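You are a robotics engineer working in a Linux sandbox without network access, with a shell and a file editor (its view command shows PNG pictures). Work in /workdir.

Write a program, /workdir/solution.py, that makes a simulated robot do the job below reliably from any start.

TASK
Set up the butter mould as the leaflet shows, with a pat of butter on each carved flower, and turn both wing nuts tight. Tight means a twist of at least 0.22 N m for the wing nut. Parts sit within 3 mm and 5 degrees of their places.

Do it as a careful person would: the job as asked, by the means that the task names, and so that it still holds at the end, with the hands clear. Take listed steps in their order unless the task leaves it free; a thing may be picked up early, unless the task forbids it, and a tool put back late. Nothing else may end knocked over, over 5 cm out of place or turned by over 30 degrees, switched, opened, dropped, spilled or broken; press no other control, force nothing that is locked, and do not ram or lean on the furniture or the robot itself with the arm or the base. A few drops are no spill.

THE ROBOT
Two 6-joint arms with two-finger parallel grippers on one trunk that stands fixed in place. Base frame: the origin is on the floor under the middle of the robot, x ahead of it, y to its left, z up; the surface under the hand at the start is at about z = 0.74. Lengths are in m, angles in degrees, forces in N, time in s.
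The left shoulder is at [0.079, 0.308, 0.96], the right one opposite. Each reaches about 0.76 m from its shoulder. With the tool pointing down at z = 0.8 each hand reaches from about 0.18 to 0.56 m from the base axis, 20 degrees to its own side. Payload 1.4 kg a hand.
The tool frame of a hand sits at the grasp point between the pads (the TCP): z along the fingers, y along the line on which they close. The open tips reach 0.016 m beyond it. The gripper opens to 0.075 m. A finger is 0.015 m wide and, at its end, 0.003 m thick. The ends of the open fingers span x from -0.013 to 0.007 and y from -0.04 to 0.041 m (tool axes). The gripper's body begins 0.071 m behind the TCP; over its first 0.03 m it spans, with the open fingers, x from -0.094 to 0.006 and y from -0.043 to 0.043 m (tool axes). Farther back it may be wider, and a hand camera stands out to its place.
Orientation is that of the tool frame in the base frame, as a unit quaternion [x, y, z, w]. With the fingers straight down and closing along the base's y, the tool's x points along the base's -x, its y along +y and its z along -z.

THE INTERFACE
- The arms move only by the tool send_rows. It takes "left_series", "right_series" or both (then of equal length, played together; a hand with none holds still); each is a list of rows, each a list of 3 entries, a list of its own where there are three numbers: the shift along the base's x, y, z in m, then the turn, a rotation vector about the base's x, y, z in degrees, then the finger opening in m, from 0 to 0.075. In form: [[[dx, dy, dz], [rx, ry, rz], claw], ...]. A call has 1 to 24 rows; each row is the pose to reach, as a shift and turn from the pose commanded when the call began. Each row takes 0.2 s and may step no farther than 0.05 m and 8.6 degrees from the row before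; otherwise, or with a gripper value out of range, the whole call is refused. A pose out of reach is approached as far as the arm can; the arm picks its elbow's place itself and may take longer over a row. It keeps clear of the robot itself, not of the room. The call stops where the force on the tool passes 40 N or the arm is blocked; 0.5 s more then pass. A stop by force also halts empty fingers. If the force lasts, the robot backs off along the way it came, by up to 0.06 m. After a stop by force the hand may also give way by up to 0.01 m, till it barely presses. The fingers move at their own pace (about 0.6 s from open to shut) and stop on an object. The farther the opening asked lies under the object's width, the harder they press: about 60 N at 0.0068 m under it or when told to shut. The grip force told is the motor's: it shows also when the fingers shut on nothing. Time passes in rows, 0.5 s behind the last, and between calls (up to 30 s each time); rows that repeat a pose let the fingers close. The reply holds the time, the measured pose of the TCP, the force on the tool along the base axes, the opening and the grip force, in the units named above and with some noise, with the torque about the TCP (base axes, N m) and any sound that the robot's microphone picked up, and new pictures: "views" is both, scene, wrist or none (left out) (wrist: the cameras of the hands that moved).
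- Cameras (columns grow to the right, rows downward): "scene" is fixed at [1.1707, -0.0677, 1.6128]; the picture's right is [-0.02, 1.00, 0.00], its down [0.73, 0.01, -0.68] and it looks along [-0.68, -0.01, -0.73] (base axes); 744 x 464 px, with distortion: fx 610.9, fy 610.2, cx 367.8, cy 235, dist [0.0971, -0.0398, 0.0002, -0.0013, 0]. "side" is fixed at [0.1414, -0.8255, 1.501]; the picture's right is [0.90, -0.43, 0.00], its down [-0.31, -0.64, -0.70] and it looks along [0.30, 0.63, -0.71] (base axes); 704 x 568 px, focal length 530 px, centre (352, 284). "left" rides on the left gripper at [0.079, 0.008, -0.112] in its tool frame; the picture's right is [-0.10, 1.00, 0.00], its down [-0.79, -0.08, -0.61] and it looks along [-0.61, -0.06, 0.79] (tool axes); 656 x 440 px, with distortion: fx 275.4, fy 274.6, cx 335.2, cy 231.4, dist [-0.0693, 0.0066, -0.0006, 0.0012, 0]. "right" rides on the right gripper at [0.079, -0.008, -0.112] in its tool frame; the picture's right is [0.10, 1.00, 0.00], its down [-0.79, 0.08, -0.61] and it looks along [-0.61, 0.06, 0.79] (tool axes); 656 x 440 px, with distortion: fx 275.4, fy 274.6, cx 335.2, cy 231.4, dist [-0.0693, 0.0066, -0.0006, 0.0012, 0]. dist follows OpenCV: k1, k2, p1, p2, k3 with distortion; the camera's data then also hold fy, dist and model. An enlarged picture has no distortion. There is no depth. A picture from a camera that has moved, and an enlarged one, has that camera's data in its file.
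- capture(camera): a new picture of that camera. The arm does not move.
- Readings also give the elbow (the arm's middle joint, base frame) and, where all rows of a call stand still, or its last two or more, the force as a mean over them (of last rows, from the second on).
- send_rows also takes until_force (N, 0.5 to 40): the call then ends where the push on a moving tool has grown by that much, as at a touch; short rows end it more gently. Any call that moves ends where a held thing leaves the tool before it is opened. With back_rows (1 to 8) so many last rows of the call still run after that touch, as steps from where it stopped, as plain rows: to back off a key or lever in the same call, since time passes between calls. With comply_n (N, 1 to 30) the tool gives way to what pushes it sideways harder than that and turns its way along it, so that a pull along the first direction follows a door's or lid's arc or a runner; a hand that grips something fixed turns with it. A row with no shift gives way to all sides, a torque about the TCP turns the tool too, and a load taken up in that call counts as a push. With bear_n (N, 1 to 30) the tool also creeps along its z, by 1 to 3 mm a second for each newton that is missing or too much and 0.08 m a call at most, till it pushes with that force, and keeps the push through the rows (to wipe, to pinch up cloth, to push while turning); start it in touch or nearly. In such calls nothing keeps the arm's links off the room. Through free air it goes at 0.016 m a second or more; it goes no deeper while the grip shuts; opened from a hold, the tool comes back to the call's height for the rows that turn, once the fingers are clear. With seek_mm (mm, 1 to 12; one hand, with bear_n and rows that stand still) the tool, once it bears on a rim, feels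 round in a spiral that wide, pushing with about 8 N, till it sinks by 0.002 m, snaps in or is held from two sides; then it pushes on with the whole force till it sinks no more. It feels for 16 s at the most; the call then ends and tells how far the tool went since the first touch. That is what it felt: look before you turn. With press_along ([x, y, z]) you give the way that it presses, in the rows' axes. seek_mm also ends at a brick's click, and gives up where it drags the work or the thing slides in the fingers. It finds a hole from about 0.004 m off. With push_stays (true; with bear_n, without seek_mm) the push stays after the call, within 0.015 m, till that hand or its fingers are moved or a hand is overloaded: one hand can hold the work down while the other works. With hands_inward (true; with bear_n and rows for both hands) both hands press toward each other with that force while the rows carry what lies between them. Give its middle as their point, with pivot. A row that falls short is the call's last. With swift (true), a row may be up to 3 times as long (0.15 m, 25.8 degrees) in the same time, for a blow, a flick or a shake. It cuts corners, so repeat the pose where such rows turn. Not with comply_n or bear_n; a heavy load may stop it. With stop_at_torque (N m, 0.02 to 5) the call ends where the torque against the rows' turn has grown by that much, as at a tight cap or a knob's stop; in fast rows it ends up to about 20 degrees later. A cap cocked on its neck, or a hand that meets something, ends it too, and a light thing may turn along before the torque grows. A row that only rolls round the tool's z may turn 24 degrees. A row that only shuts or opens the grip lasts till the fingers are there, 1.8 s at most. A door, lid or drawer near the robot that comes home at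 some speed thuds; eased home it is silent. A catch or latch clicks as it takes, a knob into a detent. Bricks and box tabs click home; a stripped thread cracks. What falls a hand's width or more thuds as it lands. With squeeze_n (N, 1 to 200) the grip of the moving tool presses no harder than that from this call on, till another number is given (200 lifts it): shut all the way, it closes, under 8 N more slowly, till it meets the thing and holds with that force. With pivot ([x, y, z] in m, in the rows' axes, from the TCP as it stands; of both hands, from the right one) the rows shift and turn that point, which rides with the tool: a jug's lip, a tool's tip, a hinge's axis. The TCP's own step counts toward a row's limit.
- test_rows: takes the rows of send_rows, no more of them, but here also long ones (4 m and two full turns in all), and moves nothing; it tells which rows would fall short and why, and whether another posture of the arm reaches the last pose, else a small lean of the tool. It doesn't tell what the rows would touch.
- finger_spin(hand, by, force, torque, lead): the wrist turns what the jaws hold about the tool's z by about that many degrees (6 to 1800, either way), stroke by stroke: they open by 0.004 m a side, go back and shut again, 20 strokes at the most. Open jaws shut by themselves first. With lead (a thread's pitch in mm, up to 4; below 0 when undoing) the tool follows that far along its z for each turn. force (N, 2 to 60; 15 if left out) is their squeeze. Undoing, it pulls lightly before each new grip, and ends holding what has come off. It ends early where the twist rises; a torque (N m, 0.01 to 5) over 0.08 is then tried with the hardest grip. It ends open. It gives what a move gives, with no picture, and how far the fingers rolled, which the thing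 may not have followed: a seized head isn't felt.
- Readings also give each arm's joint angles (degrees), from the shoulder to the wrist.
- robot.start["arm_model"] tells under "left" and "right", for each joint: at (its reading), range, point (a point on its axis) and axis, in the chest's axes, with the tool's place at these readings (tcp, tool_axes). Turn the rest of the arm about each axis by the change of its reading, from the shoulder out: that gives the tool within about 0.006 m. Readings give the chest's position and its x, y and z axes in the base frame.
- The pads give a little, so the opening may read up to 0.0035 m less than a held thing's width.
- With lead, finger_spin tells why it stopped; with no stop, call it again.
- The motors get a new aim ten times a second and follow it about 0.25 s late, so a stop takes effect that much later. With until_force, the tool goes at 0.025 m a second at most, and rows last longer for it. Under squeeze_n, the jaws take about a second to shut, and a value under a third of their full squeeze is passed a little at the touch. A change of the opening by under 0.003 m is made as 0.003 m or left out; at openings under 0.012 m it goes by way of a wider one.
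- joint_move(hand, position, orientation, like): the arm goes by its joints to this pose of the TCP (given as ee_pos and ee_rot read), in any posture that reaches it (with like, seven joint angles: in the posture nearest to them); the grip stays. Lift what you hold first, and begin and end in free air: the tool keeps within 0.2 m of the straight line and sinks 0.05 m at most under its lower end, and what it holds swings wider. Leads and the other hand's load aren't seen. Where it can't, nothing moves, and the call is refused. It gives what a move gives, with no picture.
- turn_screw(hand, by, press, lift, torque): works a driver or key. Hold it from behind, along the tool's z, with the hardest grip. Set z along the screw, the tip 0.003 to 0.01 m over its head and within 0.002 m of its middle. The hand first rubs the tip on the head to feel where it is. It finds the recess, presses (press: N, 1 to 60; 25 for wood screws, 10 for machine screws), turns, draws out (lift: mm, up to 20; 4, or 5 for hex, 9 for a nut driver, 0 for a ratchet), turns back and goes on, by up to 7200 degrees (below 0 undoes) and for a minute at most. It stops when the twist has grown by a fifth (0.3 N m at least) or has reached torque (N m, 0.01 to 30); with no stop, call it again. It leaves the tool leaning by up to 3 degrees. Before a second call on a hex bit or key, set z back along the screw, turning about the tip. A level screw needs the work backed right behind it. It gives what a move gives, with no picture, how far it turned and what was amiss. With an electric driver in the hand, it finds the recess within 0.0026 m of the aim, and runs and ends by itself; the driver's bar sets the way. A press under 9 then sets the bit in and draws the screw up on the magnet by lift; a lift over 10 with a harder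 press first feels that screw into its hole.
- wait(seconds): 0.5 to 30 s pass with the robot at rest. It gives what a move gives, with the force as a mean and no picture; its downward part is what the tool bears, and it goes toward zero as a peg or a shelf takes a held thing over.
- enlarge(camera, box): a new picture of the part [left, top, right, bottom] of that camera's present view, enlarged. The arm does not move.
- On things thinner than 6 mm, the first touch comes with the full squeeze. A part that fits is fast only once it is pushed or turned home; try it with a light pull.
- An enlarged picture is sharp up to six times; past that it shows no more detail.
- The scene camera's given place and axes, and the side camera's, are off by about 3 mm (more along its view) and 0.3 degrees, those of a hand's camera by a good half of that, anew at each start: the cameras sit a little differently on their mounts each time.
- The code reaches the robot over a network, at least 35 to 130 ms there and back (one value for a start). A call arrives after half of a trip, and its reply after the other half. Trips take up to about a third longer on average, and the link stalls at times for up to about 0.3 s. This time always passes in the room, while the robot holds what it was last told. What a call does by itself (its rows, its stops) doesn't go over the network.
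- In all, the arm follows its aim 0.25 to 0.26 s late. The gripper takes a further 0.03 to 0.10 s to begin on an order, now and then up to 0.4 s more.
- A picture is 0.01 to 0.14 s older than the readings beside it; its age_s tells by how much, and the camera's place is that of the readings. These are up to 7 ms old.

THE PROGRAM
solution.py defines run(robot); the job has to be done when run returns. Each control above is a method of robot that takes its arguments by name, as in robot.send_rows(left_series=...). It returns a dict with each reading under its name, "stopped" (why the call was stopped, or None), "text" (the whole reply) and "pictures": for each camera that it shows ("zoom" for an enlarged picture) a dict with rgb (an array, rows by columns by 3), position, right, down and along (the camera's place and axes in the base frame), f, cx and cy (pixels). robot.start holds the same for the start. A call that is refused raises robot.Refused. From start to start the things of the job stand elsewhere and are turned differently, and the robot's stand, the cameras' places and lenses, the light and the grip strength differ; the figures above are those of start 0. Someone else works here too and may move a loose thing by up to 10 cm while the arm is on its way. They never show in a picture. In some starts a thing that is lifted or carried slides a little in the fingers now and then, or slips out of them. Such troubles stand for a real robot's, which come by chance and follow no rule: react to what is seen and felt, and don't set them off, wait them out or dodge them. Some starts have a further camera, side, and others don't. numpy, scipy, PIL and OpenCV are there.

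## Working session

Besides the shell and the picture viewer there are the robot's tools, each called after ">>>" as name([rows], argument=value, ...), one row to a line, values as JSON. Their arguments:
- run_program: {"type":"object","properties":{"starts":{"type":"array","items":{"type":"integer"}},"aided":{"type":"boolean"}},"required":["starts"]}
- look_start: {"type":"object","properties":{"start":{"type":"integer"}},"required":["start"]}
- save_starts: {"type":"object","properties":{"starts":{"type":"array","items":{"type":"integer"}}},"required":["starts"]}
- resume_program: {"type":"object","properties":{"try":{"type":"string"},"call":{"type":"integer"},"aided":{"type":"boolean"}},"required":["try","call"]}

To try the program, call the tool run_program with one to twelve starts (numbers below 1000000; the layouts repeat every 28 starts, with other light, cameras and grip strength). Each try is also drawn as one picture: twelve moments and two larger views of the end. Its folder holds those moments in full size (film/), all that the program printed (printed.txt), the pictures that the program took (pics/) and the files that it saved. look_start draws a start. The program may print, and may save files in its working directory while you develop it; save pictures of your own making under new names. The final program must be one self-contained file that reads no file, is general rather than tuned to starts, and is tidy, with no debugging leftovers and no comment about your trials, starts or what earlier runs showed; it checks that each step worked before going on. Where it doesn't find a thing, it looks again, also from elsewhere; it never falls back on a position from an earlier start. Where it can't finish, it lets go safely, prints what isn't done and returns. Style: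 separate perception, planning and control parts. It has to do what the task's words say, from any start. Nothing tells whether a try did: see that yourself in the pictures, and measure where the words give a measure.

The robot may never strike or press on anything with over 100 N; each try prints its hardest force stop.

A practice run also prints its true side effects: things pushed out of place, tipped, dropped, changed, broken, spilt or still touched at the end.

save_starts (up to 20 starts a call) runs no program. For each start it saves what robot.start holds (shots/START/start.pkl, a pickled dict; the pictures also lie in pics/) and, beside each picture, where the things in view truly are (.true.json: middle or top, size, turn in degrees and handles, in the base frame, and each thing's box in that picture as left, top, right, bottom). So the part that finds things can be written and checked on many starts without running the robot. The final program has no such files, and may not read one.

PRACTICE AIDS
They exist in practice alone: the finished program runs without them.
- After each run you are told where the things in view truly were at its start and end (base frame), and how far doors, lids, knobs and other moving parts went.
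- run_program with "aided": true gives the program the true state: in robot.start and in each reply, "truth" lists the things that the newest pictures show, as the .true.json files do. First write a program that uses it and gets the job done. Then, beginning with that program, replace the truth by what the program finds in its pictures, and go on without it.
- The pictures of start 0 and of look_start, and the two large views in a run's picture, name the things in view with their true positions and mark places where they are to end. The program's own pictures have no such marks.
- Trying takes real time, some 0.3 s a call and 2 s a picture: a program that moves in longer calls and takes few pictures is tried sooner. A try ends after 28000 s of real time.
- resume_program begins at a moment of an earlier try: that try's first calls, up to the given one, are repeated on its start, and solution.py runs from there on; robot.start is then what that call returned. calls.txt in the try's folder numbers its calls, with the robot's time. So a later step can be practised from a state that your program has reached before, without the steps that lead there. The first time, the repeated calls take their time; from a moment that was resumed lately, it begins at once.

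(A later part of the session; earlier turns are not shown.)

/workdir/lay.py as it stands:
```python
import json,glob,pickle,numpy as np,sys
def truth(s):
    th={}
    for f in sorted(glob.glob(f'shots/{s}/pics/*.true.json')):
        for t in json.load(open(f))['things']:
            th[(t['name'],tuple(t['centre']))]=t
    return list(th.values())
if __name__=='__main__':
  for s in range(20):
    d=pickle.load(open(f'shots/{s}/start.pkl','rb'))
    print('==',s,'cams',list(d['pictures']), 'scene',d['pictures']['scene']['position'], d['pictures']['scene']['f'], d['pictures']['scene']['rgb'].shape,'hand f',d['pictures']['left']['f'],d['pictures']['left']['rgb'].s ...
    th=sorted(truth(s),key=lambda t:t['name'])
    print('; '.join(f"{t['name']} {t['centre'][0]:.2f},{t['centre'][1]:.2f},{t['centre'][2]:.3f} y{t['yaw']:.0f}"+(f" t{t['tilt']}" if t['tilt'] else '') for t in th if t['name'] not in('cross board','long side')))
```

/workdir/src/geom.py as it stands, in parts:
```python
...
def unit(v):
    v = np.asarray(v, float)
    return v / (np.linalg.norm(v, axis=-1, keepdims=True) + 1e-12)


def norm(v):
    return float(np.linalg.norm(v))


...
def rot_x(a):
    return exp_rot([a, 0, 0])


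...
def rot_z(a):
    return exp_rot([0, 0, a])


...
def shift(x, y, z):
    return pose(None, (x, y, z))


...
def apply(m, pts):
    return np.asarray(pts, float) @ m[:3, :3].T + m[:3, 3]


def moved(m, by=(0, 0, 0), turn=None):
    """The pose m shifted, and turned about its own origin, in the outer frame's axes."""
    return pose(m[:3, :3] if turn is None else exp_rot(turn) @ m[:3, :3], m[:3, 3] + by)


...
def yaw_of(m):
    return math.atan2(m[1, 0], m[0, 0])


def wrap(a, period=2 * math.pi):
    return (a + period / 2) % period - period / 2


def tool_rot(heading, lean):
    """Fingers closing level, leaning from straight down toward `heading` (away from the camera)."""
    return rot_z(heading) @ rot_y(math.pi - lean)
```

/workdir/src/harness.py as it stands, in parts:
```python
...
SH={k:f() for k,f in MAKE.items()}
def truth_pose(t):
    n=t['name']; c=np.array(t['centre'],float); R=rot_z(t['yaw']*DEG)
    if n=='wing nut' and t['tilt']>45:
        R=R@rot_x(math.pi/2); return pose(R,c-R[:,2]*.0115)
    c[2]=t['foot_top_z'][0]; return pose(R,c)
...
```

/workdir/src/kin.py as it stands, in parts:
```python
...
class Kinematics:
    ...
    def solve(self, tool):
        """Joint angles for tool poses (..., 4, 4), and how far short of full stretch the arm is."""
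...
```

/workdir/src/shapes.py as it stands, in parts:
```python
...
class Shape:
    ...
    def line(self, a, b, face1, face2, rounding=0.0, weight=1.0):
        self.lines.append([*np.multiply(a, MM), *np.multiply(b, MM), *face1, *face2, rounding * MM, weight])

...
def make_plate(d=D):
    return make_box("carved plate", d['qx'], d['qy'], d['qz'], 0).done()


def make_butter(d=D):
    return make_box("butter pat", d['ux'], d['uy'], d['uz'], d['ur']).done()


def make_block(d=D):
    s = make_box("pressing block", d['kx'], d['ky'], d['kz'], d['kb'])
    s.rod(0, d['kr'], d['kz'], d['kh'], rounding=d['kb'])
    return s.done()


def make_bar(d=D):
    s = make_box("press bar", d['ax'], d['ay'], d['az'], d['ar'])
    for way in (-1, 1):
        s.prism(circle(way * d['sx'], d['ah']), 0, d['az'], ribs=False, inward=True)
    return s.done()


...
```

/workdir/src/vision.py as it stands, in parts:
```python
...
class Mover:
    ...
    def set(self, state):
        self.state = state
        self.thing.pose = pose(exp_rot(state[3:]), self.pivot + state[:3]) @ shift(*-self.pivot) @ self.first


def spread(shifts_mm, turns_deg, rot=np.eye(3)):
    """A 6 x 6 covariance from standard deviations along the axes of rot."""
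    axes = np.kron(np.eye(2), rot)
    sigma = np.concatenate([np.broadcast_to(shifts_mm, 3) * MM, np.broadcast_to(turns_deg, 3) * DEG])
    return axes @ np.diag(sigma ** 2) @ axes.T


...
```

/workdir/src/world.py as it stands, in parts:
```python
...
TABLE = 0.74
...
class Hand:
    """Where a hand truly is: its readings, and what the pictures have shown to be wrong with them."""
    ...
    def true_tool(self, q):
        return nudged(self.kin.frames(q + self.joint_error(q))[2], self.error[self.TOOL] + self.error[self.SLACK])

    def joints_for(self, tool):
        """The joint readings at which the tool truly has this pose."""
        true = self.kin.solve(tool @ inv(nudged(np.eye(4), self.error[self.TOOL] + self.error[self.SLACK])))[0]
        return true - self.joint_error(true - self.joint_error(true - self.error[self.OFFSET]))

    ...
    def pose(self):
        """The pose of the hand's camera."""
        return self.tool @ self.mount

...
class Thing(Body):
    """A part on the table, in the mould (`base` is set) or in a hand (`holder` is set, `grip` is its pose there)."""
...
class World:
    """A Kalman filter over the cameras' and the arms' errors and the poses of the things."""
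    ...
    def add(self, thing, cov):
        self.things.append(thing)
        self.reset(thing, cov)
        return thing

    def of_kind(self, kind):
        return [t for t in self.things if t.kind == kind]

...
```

```bash
cd /workdir; cat > src/planning.py <<'E'
from world import *

# ---------------------------------------------------------------- planning

OPEN = 0.075
PAD = np.array([-2.5, 0, 9]) * MM
TIP = np.vstack([(5, 16), FINGER_BACK[:5]]) * MM


def raised(m, height):
    return moved(m, UP * height)


def dots(path, spacing):
    path = np.array(path, float)
    return np.vstack([np.linspace(a, b, int(norm(b - a) / spacing) + 2)[:-1] for a, b in zip(path, path[1:])] + [path[-1]])


def box_dots(xs, ys, zs, spacing):
    grid = np.stack(np.meshgrid(*(np.linspace(a, b, int((b - a) / spacing) + 2) for a, b in (xs, ys, zs))), -1).reshape(-1, 3)
    return grid[((grid == grid.min(0)) | (grid == grid.max(0))).any(1)]


class HandCloud:
    """Points on the gripper and its camera, in the tool frame."""

    def __init__(self):
        back = np.insert(np.vstack([(5, 16), FINGER_BACK]), 1, 0, axis=1)
        thick = np.interp(-back[:, 2], -FINGER_FRONT[:, 2], FINGER_FRONT[:, 1])
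        lines = (back, back + np.outer(thick, [0, 1, 0]), FINGER_FRONT, FINGER_FRONT * [1, 0, 1])
        finger = np.vstack([dots(line, 4)[dots(line, 4)[:, 2] > -4] for line in lines] + [dots(line, 10) for line in lines])
        body = np.vstack([box_dots((-94, 7), (-50, 50), (-105, -58), 15), box_dots((-74, -14), (-30, 30), (-190, -105), 22),
                          box_dots((74, 100), (-22, 22), (-135, -106), 15), dots([(-14, 0, -130), (74, 0, -125)], 12)])
        self.points = np.vstack([finger * [1, -1, 1], finger, body]) * MM
        self.side = np.outer(np.repeat([-0.5, 0.5, 0], [len(finger), len(finger), len(body)]), [0, 1, 0])
        self.tip = self.points[:, 2] > -5 * MM
        self.body = body * MM
        self.hull = self.at(OPEN)[ConvexHull(self.at(OPEN)).vertices]

    def at(self, opening):
        return self.points + self.side * np.asarray(opening)[..., None, None]


CLOUD = HandCloud()


def pinch(x, y, low, heading, lean):
    """The tool pose with the pads over (x, y) and the lowest point of the fingers at the height `low`."""
    rot = tool_rot(heading, lean)
    pad = rot @ PAD
    return pose(rot, (x - pad[0], y - pad[1], low + (TIP @ [math.sin(lean), math.cos(lean)]).max()))


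class Grasps:
    """The ways to hold a kind of part: tool poses in the part's frame, widths and costs."""

    def __init__(self, shape, rows):
        def spares_part(tool):
            body = apply(tool, CLOUD.body) - UP * shape.size[2] / 2
            return (np.abs(body) - shape.size / 2).max(1).min() > 6 * MM

        rows = [row for row in rows if spares_part(row[0])]
        self.tools, self.widths, self.costs = (np.array(column) for column in zip(*rows))


def flat_grasps(low, sides, leans=range(-30, 51, 10)):
    """Grasps on a pair of faces. Each side is a heading (degrees), a width and places along the faces (mm), with costs."""
    return [(pinch(*rot_z(heading * DEG)[:2, 0] * along * MM, low * MM, heading * DEG, lean * DEG), width * MM,
             cost + ((lean - 8) / 38) ** 2)
            for first, width, places in sides for heading in (first, first + 180)
            for along, cost in places for lean in leans]


def nut_grasps():
    tips = UP * 16.4 * MM
    return [(pose(rot, tips - rot @ [-1.5 * MM, 0, 10.5 * MM]), 46 * MM, abs(lean) / 200)
            for heading in (-90, 90) for lean in range(-135, 136, 15) for rot in [tool_rot(heading * DEG, lean * DEG)]]


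SHAPES = {shape.name: shape for shape in (make() for make in MAKE.values())}
GRASPS = {kind: Grasps(SHAPES[kind], rows) for kind, rows in {
    "carved plate": flat_grasps(2.5, [(0, 46, [(0, 0), (-12, 0.3), (-20, 1.2)]), (90, 66, [(0, 0.8), (-11, 1.4)])],
                                (*range(-30, 41, 10), 47)),
    "butter pat": flat_grasps(17, [(0, 44, [(0, 0)]), (90, 64, [(0, 1.2)])]),
    "pressing block": flat_grasps(13.5, [(heading, 20.4, [(0, 0.2 * (heading % 90 > 0))]) for heading in range(0, 180, 15)]),
    "long side": flat_grasps(35, [(0, 10, [(-19, 0.1), (21, 0), (-36, 0.6), (38, 0.4)])]),
    "cross board": flat_grasps(33, [(0, 10, [(-2, 0), (-7, 0.3)])]),
    "press bar": flat_grasps(2.5, [(0, 28, [(0, 0), (25, 0.3), (-25, 0.5)])]),
    "wing nut": nut_grasps()}.items()}

LYING = pose(rot_x(math.pi / 2), (0, 11.5 * MM, 9 * MM))
TIPPED = pose(rot_x(12 * DEG), UP * 2 * MM)


class Floor:
    """The table seen from above, in cells: where a part may be put down, and how high unknown things stand."""

    CELL, CORNER, SIZE = 2 * MM, np.array([-0.1, -0.9]), (550, 900)

    def __init__(self):
        self.usable = np.zeros(self.SIZE, bool)
        self.heights = np.full(self.SIZE, TABLE, np.float32)
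        self.paint(self.heights, [(x, y) for x in (-0.1, 0.125) for y in (-0.4, 0.4)], 0.91)

    @classmethod
    def cells(cls, pts):
        at = np.rint((np.asarray(pts)[..., :2] - cls.CORNER) / cls.CELL).astype(int)
        return np.clip(at[..., 0], 0, cls.SIZE[0] - 1), np.clip(at[..., 1], 0, cls.SIZE[1] - 1)

    @classmethod
    def paint(cls, image, pts, value):
        cv2.fillConvexPoly(image, cv2.convexHull(np.column_stack(cls.cells(pts)[::-1]).astype(np.int32)), float(value))


class Relief:
    """How high everything stands on each cell, grown sideways by 2, 6 and 16 mm."""

    def __init__(self, floor, bodies):
        layer = np.zeros(Floor.SIZE, np.float32)
        for pts in sorted((apply(b.pose, c) for b in bodies for _, c in b.shape.solids), key=lambda c: c[:, 2].max()):
            Floor.paint(layer, pts, pts[:, 2].max())
        self.floor, self.heights = floor, np.maximum(layer, floor.heights)
        self.grown = np.stack([cv2.dilate(self.heights, cv2.getStructuringElement(cv2.MORPH_ELLIPSE, (k, k)))
                               for k in (3, 7, 17)])

    def above(self, pts, level):
        return pts[..., 2] - self.grown[(level, *Floor.cells(pts))]

    def crowding(self, tools, openings):
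        """Cost of having the hand at these poses: infinite where it would touch, raised where it comes close."""
        pts = CLOUD.at(openings) @ tools[:, :3, :3].transpose(0, 2, 1) + tools[:, None, :3, 3]
        level, margin = np.where(CLOUD.tip, 0, 1), np.where(CLOUD.tip, -0.5 * MM, 3 * MM)
        touches = (self.above(pts, level) < margin).any(1)
        return np.where(touches, np.inf, 0.6 * (self.above(pts, level + 1) < margin).any(1))

    def room(self, reserved=()):
        """Each cell's distance from the nearest one on which nothing may be put."""
        free = (self.floor.usable & (self.heights < TABLE + 3 * MM)).astype(np.uint8)
        for pts in reserved:
            Floor.paint(free, pts, 0)
        return cv2.distanceTransform(free, cv2.DIST_L2, 5) * Floor.CELL


def squeeze_cost(value, least, easy):
    return np.where(value < least, np.inf, 2 * np.clip((easy - value) / (easy - least), 0, None) ** 2)


def reach_cost(hand, tools):
    """How hard these tool poses are for the arm: infinite out of reach or with the hand in the table."""
    q, spare = hand.kin.solve(tools)
    q = q - hand.error[Hand.OFFSET]
    room = np.minimum(q - hand.kin.low, hand.kin.high - q)[..., [0, 1, 3, 4, 5]].min(-1)
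    room = np.minimum(room, hand.kin.high[2] - q[..., 2] - 15 * DEG)
    lowest = (tools[..., 2, :3] @ CLOUD.hull.T).min(-1) + tools[..., 2, 3]
    cost = squeeze_cost(spare, 2 * MM, 45 * MM) + squeeze_cost(room, 4 * DEG, 22 * DEG)
    return np.where(lowest > TABLE - 1 * MM, cost, np.inf)


def outline_dots(shape, spacing=0.01):
    return np.vstack([dots(line.reshape(2, 3), spacing) for line in shape.lines[:, :6]])


def footprint(shape, where, margin=0.0):
    half = shape.size[:2] / 2 + margin
    return apply(where, box_dots((-half[0], half[0]), (-half[1], half[1]), (0, 0), 0.012))


class Move:
    """One pick and place. `tool` is the grasp in the part's frame; `goal` is None for a place on the table."""

    def __init__(self, cost, thing, hand, tool, width, place, goal):
        self.cost, self.thing, self.hand, self.tool = cost, thing, hand, tool
        self.width, self.place, self.goal = width, place, goal


class Planner:
    REGRASP = 2.5

    def __init__(self, world, floor):
        self.world, self.floor = world, floor
        self.hands = list(world.hands.values())
        self.reserved = []

    def relief(self, *without):
        return Relief(self.floor, [t for t in self.world.things if t not in without and not t.holder])

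    def spots(self, thing, relief):
        """Resting poses on free table, and their costs."""
        room = relief.room(self.reserved)
        grid = np.mgrid[0.2:0.6:0.02, -0.6:0.6:0.02].reshape(2, -1).T
        space = room[Floor.cells(grid)] - min(norm(thing.shape.size[:2]) / 2, 0.045)
        chosen = []
        for hand in self.hands:
            cost = squeeze_cost(space, 0.012, 0.06) + ((np.linalg.norm(grid - hand.kin.foot[:2], axis=1) - 0.33) / 0.2) ** 2
            for _ in range(14):
                best = np.argmin(cost)
                if cost[best] < np.inf:
                    chosen.append((grid[best], squeeze_cost(space[best], 0.012, 0.06)))
                    cost[np.linalg.norm(grid - grid[best], axis=1) < 0.045] = np.inf
        nut = thing.kind == "wing nut"
        flat = {"wing nut": (LYING, TIPPED)}.get(thing.kind, (np.eye(4),))
        found = [(pose(rot_z(yaw * DEG), (*at, TABLE)) @ rest, cost + norm(at - thing.pose[:2, 3]))
                 for at, cost in chosen for yaw in range(0, 360 if nut else 180, 20) for rest in flat]
        found = [row for row in found if nut or room[Floor.cells(footprint(thing.shape, row[0]))].min() > 0.015]
        return np.array([p for p, _ in found]).reshape(-1, 4, 4), np.array([c for _, c in found])

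    def route(self, thing, goals, goal_costs=0.0, aside=False, regrasp=True, barred=()):
        """The first move of the cheapest way to one of the goals, by way of the table where need be or if `aside`."""
        grasps, relief = GRASPS[thing.kind], self.relief(thing)

        def reach(places, lift=0.0):
            tools = places[:, None] @ grasps.tools
            return np.array([reach_cost(hand, tools + shift(0, 0, lift) - np.eye(4)) for hand in self.hands])

        def crowding(place, slack):
            return relief.crowding(place @ grasps.tools, np.minimum(grasps.widths + slack, OPEN))

        here = reach(thing.pose[None]) + crowding(thing.pose, 16 * MM) + grasps.costs
        for hand, tool in barred:
            here[self.hands.index(hand), 0, np.abs(grasps.tools - tool).max((1, 2)) < 1e-6] = np.inf
        places = np.array(goals)
        cost = np.maximum(reach(places), reach(places, 0.04)) + [crowding(p, 6 * MM) for p in places] + goal_costs
        onward = np.zeros(len(places))
        if regrasp and (aside or (here + cost).min() > self.REGRASP):
            spots, spot_costs = self.spots(thing, relief)
            if len(spots):
                via, held = reach(spots), cost.min(1, keepdims=True)
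                for _ in range(2):
                    rest = (via + grasps.costs + held).min((0, 2)) + spot_costs + self.REGRASP
                    held = np.minimum(held, (via + rest[:, None]).min(1, keepdims=True))
                places, cost = np.vstack([places, spots]), np.hstack([cost, via])
                onward = np.concatenate([onward + (np.inf if aside else 0), rest])
        total, checked = here + cost + onward[:, None], set(range(len(goals)))
        while total.min() < np.inf:
            h, p, g = np.unravel_index(np.argmin(total), total.shape)
            if p in checked:
                return Move(total.min(), thing, self.hands[h], grasps.tools[g], grasps.widths[g], places[p],
                            p if p < len(goals) else None)
            total[:, p] += crowding(places[p], 10 * MM)
            checked.add(p)
        return None

    def path(self, hand, goal, opening):
        """Tool poses that lead to the goal: up, over what is in the way, and down."""
        relief, start = self.relief(), hand.tool
        cloud = np.vstack([CLOUD.at(max(opening, hand.width))[::2]]
                          + [apply(t.grip, outline_dots(t.shape)) for t in self.world.things if t.holder is hand])
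        best = (-np.inf, None)
        for tuck in (0.0, 0.12):
            for level in TABLE + np.array([0.025, 0.05, 0.08, 0.11, 0.14, 0.18]):
                ends = [raised(m, max(0.0, level - apply(m, cloud)[:, 2].min())) for m in (start, goal)]
                a, b = (hand.joints_for(m) for m in ends)
                middle = hand.true_tool((a + b) / 2)
                inward = unit((hand.kin.foot - middle[:3, 3]) * [1, 1, 0]) * tuck
                middle = moved(middle, inward + UP * max(0.0, level - apply(middle, cloud)[:, 2].min()))
                c = hand.joints_for(middle)
                steps = [np.linspace(p, q, int(np.abs(q - p).max() / (3 * DEG)) + 2) for p, q in ((a, c), (c, b))]
                gap = min(relief.above(apply(hand.true_tool(q), cloud), 2).min() for q in np.vstack(steps))
                if gap > best[0] + 2 * MM:
                    best = (gap, [ends[0], middle, ends[1]])
                if gap > 0.018:
                    return best[1]
        return best[1]

    def site(self, base):
        """Where the base is best worked on, and the loose parts that lie there."""
        loose = [t for t in self.world.things if t.kind in ("carved plate", "pressing block", "press bar", "wing nut")]
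        room = self.relief(base, *loose).room()
        outline = footprint(base.shape, np.eye(4))
        parts = [apply(t.pose, outline_dots(t.shape)[::4]) for t in loose]
        best = (np.inf, base.pose, [])
        for yaw in np.arange(30, 151, 10) * DEG:
            for x, y in np.mgrid[0.29:0.5:0.015, -0.18:0.21:0.015].reshape(2, -1).T:
                cost = ((x - 0.35) / 0.055) ** 2 + ((y - 0.01) / 0.07) ** 2 + ((yaw - math.pi / 2) / 0.4) ** 2
                if cost < best[0]:
                    where = pose(rot_z(yaw_of(base.pose) + wrap(yaw - yaw_of(base.pose), math.pi)), (x, y, TABLE))
                    gaps = [(np.abs(apply(inv(where), pts)[:, :2]) - base.shape.size[:2] / 2).max(1).min() for pts in parts]
                    there = [t for t, gap in zip(loose, gaps) if gap < 0.03]
                    cost += squeeze_cost(room[Floor.cells(apply(where, outline))].min(), 0.012, 0.05)
                    cost += sum({"wing nut": 0.1, "press bar": 1.5}.get(t.kind, 0.7) for t in there)
                    best = min(best, (cost, where, there), key=lambda row: row[0])
        return best[1:]
E
cat > t_plan.py <<'E'
import sys; sys.path.insert(0,'src')
from harness import *
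from planning import *
from lay import truth
def make(s):
    st=pickle.load(open(f'shots/{s}/start.pkl','rb')); w=World(st); fl=add_truth(w,truth(s)); return w,Planner(w,fl)
SEATS=[('carved plate',shift(x*.039,0,.022)) for x in(-1,1)]+[('long side',shift(0,y*.029,.016)) for y in(-1,1)]+[('cross board',pose(rot_z(math.pi/2),(x*.078,0,.022))) for x in(0,-1,1)]+[('butter pat',shift(x*.039,0,.057)) for x in(-1,1)]+[('pressing block',shift(x*.039,0,.062)) for x in(-1,1)]+[('press bar',shift(0,0,.095))]+[('wing nut',shift(x*.118,0,.119)) for x in(-1,1)]
def lean(T): return math.degrees(math.asin(np.clip(T[2,0]*-1,-1,1)))
for s in map(int,sys.argv[1:]):
    w,P=make(s); base=w.of_kind('base')[0]; t0=time.time()
    where,there=P.site(base); P.reserved=[footprint(base.shape,where,.03)]
    print(s,'site',where[:2,3]/MM,round(yaw_of(where)/DEG),[t.kind[:3] for t in there],end=' | ')
    def goals(k,m): return [where@m@pose(rot_z(a*DEG)) for a in (range(0,360,30) if k=='wing nut' else (0,180))]
    def gc(k): return np.where(GRASPS[k].tools[:,2,2]<-.999,0,np.inf) if k=='wing nut' else 0
    for t in there:
        m=P.route(t,sum((goals(k,m) for k,m in SEATS if k==t.kind),[]),gc(t.kind),aside=True)
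        if not m: print('NO aside',t.kind,end=' '); continue
        t.pose=m.place
    base.pose=where; P.reserved=[footprint(base.shape,where,.02)]
    for k,seat in SEATS:
        for n in range(4):
            ms=[P.route(t,goals(k,seat),gc(k),regrasp='board' not in k and 'side' not in k) for t in w.of_kind(k) if not t.base]
            ms=[m for m in ms if m]
            if not ms: print('NONE',k,[np.linalg.norm(t.pose[:2,3]-[.06,np.sign(t.pose[1,3])*.3]).round(3) for t in w.of_kind(k) if not t.base],end=' '); break
            m=min(ms,key=lambda m:m.cost); m.thing.pose=m.place
            if m.goal is None: print('~',end=''); continue
            if k=='butter pat': m.thing.pose=raised(m.place,-.023)
            m.thing.base=base; print('%s%s%d:%.1f'%(k[:2],m.hand.name[0].upper(),lean(m.place@m.tool),m.cost),end=' '); break
    print('%.0fs'%(time.time()-t0))
E
cat >> src/harness.py <<'E'
def add_truth(w,things,cov=spread((1,1,.2),(.2,.2,1))):
    from planning import Floor
    for t in things:
        if t['name'] in SH and t['name']!='leaflet': w.add(Thing(SH[t['name']],truth_pose(t)),cov)
    if not w.of_kind('board stand'):
        c=sorted(w.of_kind('cross board'),key=lambda t:t.pose[1,3])[-1]
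        w.add(Thing(SH['board stand'],c.pose@pose(rot_z(-math.pi/2),[0,0,-.008])),cov)
    if not w.of_kind('slate'):
        a,b=w.of_kind('butter pat'); w.add(Thing(SH['butter slate'],pose(a.pose[:3,:3]@rot_z(math.pi/2),(a.pose[:3,3]+b.pose[:3,3])/2-UP*.008)),spread((3,3,.2),(.2,.2,2)))
    fl=Floor(); u=np.zeros(Floor.SIZE,np.uint8)
    lo=min(apply(t.pose,t.shape.corners)[:,0].min() for t in w.things); hi=max(apply(t.pose,t.shape.corners)[:,1].max() for t in w.things)
    Floor.paint(u,[(x,y) for x in(lo-.02,.7) for y in(-.55,hi)],1); fl.usable=u>0
    return fl
E
time python t_plan.py $(seq 0 19)
```

```text
0 site [320. -30.] -90 ['pre', 'pre'] | caR20:0.9 caL47:5.1 loL9:0.0 loL9:0.0 crL9:0.0 crL9:0.0 crL20:0.1 buR9:0.0 buR9:0.0 prR9:0.0 prL20:0.1 prR9:0.0 ~~wiL0:0.0 ~~wiR0:0.0 2s
1 site [380.  90.] -80 ['win', 'win'] | caR29:1.1 caL47:2.7 loL9:0.0 loL9:0.0 crL9:0.0 crL9:0.0 crL9:0.0 buR29:0.3 buR20:0.1 prL20:0.2 prR20:0.1 prL20:0.1 ~wiL0:0.1 ~wiR0:0.7 2s
2 site [305.  15.] 90 ['pre'] | caR9:0.0 caL40:3.9 loL9:0.0 loL9:0.0 crL9:0.0 crL9:0.0 crL9:0.0 buR9:0.0 buR9:0.0 prL9:0.0 prR9:0.0 prR9:0.0 ~wiR0:0.0 ~wiL0:0.0 1s
3 site [365. -15.] -80 ['win', 'win'] | caL9:0.0 caR9:0.0 loL9:0.0 loL9:0.0 crL9:0.0 crL9:0.0 crL20:0.2 buR9:0.0 buR9:0.0 prL9:0.0 prR29:0.3 prL40:0.8 ~wiL0:0.1 ~wiR0:0.0 1s
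4 site [440.  15.] -90 ['pre'] | caL9:0.0 caR29:0.7 loL9:0.0 loL20:0.2 crL9:0.0 crL9:0.0 crL20:0.6 buL9:0.0 buR9:0.0 prL9:0.0 prL20:0.1 prR20:0.2 ~~wiL0:0.2 ~~wiR0:0.5 2s
5 site [350.  45.] 90 [] | caR9:0.0 caL20:0.1 loL9:0.0 loL9:0.0 crL9:0.0 crL9:0.0 crL9:0.0 buR9:0.0 buR20:0.2 prL9:0.0 prR20:0.1 prL29:0.4 ~wiR0:0.0 NONE wing nut [np.float64(0.317)] 1s
6 site [350.  75.] -90 ['pre', 'win', 'win'] | caR20:0.9 ~caR20:0.1 loL9:0.0 loL9:0.0 crL9:0.0 crL9:0.0 crL9:0.0 buR20:0.1 buR9:0.0 prL9:0.0 prR9:0.0 prR20:0.1 ~wiL0:0.0 wiR0:0.0 1s
7 site [350. -60.] -90 ['pre', 'pre', 'win', 'win'] | caR20:0.7 ~caR20:0.1 loL9:0.0 loL20:0.1 crL9:0.0 crL9:0.0 crR29:0.3 buR9:0.0 buR9:0.0 prL9:0.0 prR29:0.4 prR9:0.0 wiL0:0.0 wiR0:0.0 1s
8 site [365.  15.] 90 ['pre', 'win'] | caR29:0.4 caL0:1.1 loL9:0.0 loL9:0.0 crL9:0.0 crL9:0.0 crL9:0.0 buR9:0.0 buR9:0.0 prR9:0.0 prR9:0.0 prR9:0.3 ~wiR0:0.0 ~~wiL0:0.0 1s
9 site [395.   0.] -90 [] | caL9:0.0 caR9:0.0 loL9:0.0 loL20:0.1 crL9:0.0 crL9:0.0 crL20:0.1 buR9:0.1 buR9:0.0 prR20:0.1 prL40:0.7 prR9:0.0 ~~wiL0:0.0 ~~~wiR0:0.0 2s
10 site [365.  30.] -100 ['win', 'win'] | caL9:0.0 caR47:3.4 loL9:0.0 loL9:0.0 crL9:0.0 crL9:0.0 crL9:0.0 buR20:0.1 buR9:0.0 prL9:0.0 prR9:0.0 prR9:0.4 wiL0:0.0 ~wiR0:0.0 1s
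11 site [410.  15.] -80 ['win', 'win'] | caR20:0.7 NONE carved plate [np.float64(0.709)] loL9:0.0 loL20:0.1 crL9:0.0 crL9:0.0 crL20:0.3 buR20:0.1 buR9:0.0 prL20:0.1 prR40:0.7 prR20:0.1 ~wiL0:0.0 wiR0:0.3 1s
12 site [425.  15.] 70 [] | caL20:0.7 ~caR20:0.7 loL20:0.3 loL9:0.0 crL9:0.0 crL20:0.1 crL9:0.0 buR9:0.0 buR20:0.7 prR9:0.0 prL40:0.7 prL40:1.2 ~wiR0:0.0 ~~wiL0:0.7 2s
13 site [440.  15.] -90 ['pre', 'win'] | caR40:2.1 NONE carved plate [np.float64(0.616)] loL9:0.0 loL20:0.2 crL9:0.0 crL9:0.0 crL29:0.3 buR29:0.3 buR9:0.0 prR29:0.3 prR40:0.7 prR20:0.2 wiL0:0.3 ~~wiR0:0.5 2s
14 site [350. -45.] -90 ['win'] | caL20:0.1 caR9:0.0 loL9:0.0 loL20:0.1 crL9:0.0 crL9:0.0 crL20:0.3 buR9:0.0 buR9:0.0 prL9:0.0 prR40:0.9 prR0:0.0 wiL0:0.0 ~~wiR0:0.0 1s
15 site [380.  15.] 100 ['pre', 'win', 'win'] | caR20:0.1 NONE carved plate [np.float64(0.669)] loL9:0.0 loL9:0.0 crL9:0.0 crL20:0.2 crL9:0.0 buR9:0.0 buR9:0.0 prR9:0.0 prL20:0.2 prR9:0.0 wiR0:0.1 ~wiL0:0.0 1s
16 site [365. -60.] -80 ['win', 'win'] | caL9:0.0 caR20:0.3 loL9:0.0 loL20:0.1 crL9:0.0 crL9:0.0 crR29:0.7 buR9:0.0 buR9:0.0 prL29:0.3 NONE pressing block [np.float64(0.707)] prR0:0.2 wiR0:0.8 ~wiR0:0.0 1s
17 site [410.  15.] 90 ['win'] | caL29:2.3 caR47:5.4 loL20:0.1 loL9:0.0 crL9:0.0 crL20:0.1 crL9:0.0 buR9:0.0 buR20:0.1 prL20:0.1 prR20:0.1 prR20:0.1 ~wiR0:0.2 ~~wiL0:0.1 2s
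18 site [425.  45.] -80 ['pre', 'win'] | caR20:1.0 NONE carved plate [np.float64(0.71)] loL9:0.0 loL9:0.0 crL9:0.0 crL9:0.0 crL20:0.1 buR29:0.4 buR20:0.1 prR29:0.4 prR40:0.8 prR29:0.3 wiL0:0.0 ~~wiR0:0.6 2s
19 site [380.  30.] 110 [] | caR29:0.6 caL40:2.1 loL9:0.0 loL9:0.0 crL9:0.0 crL20:0.1 crL9:0.0 buR9:0.0 buR9:0.2 prR9:0.0 prL20:0.1 prR20:0.1 ~~~~~~wiL0:0.0 2s
real	0m37.038s
user	0m35.710s
sys	0m1.368s
```

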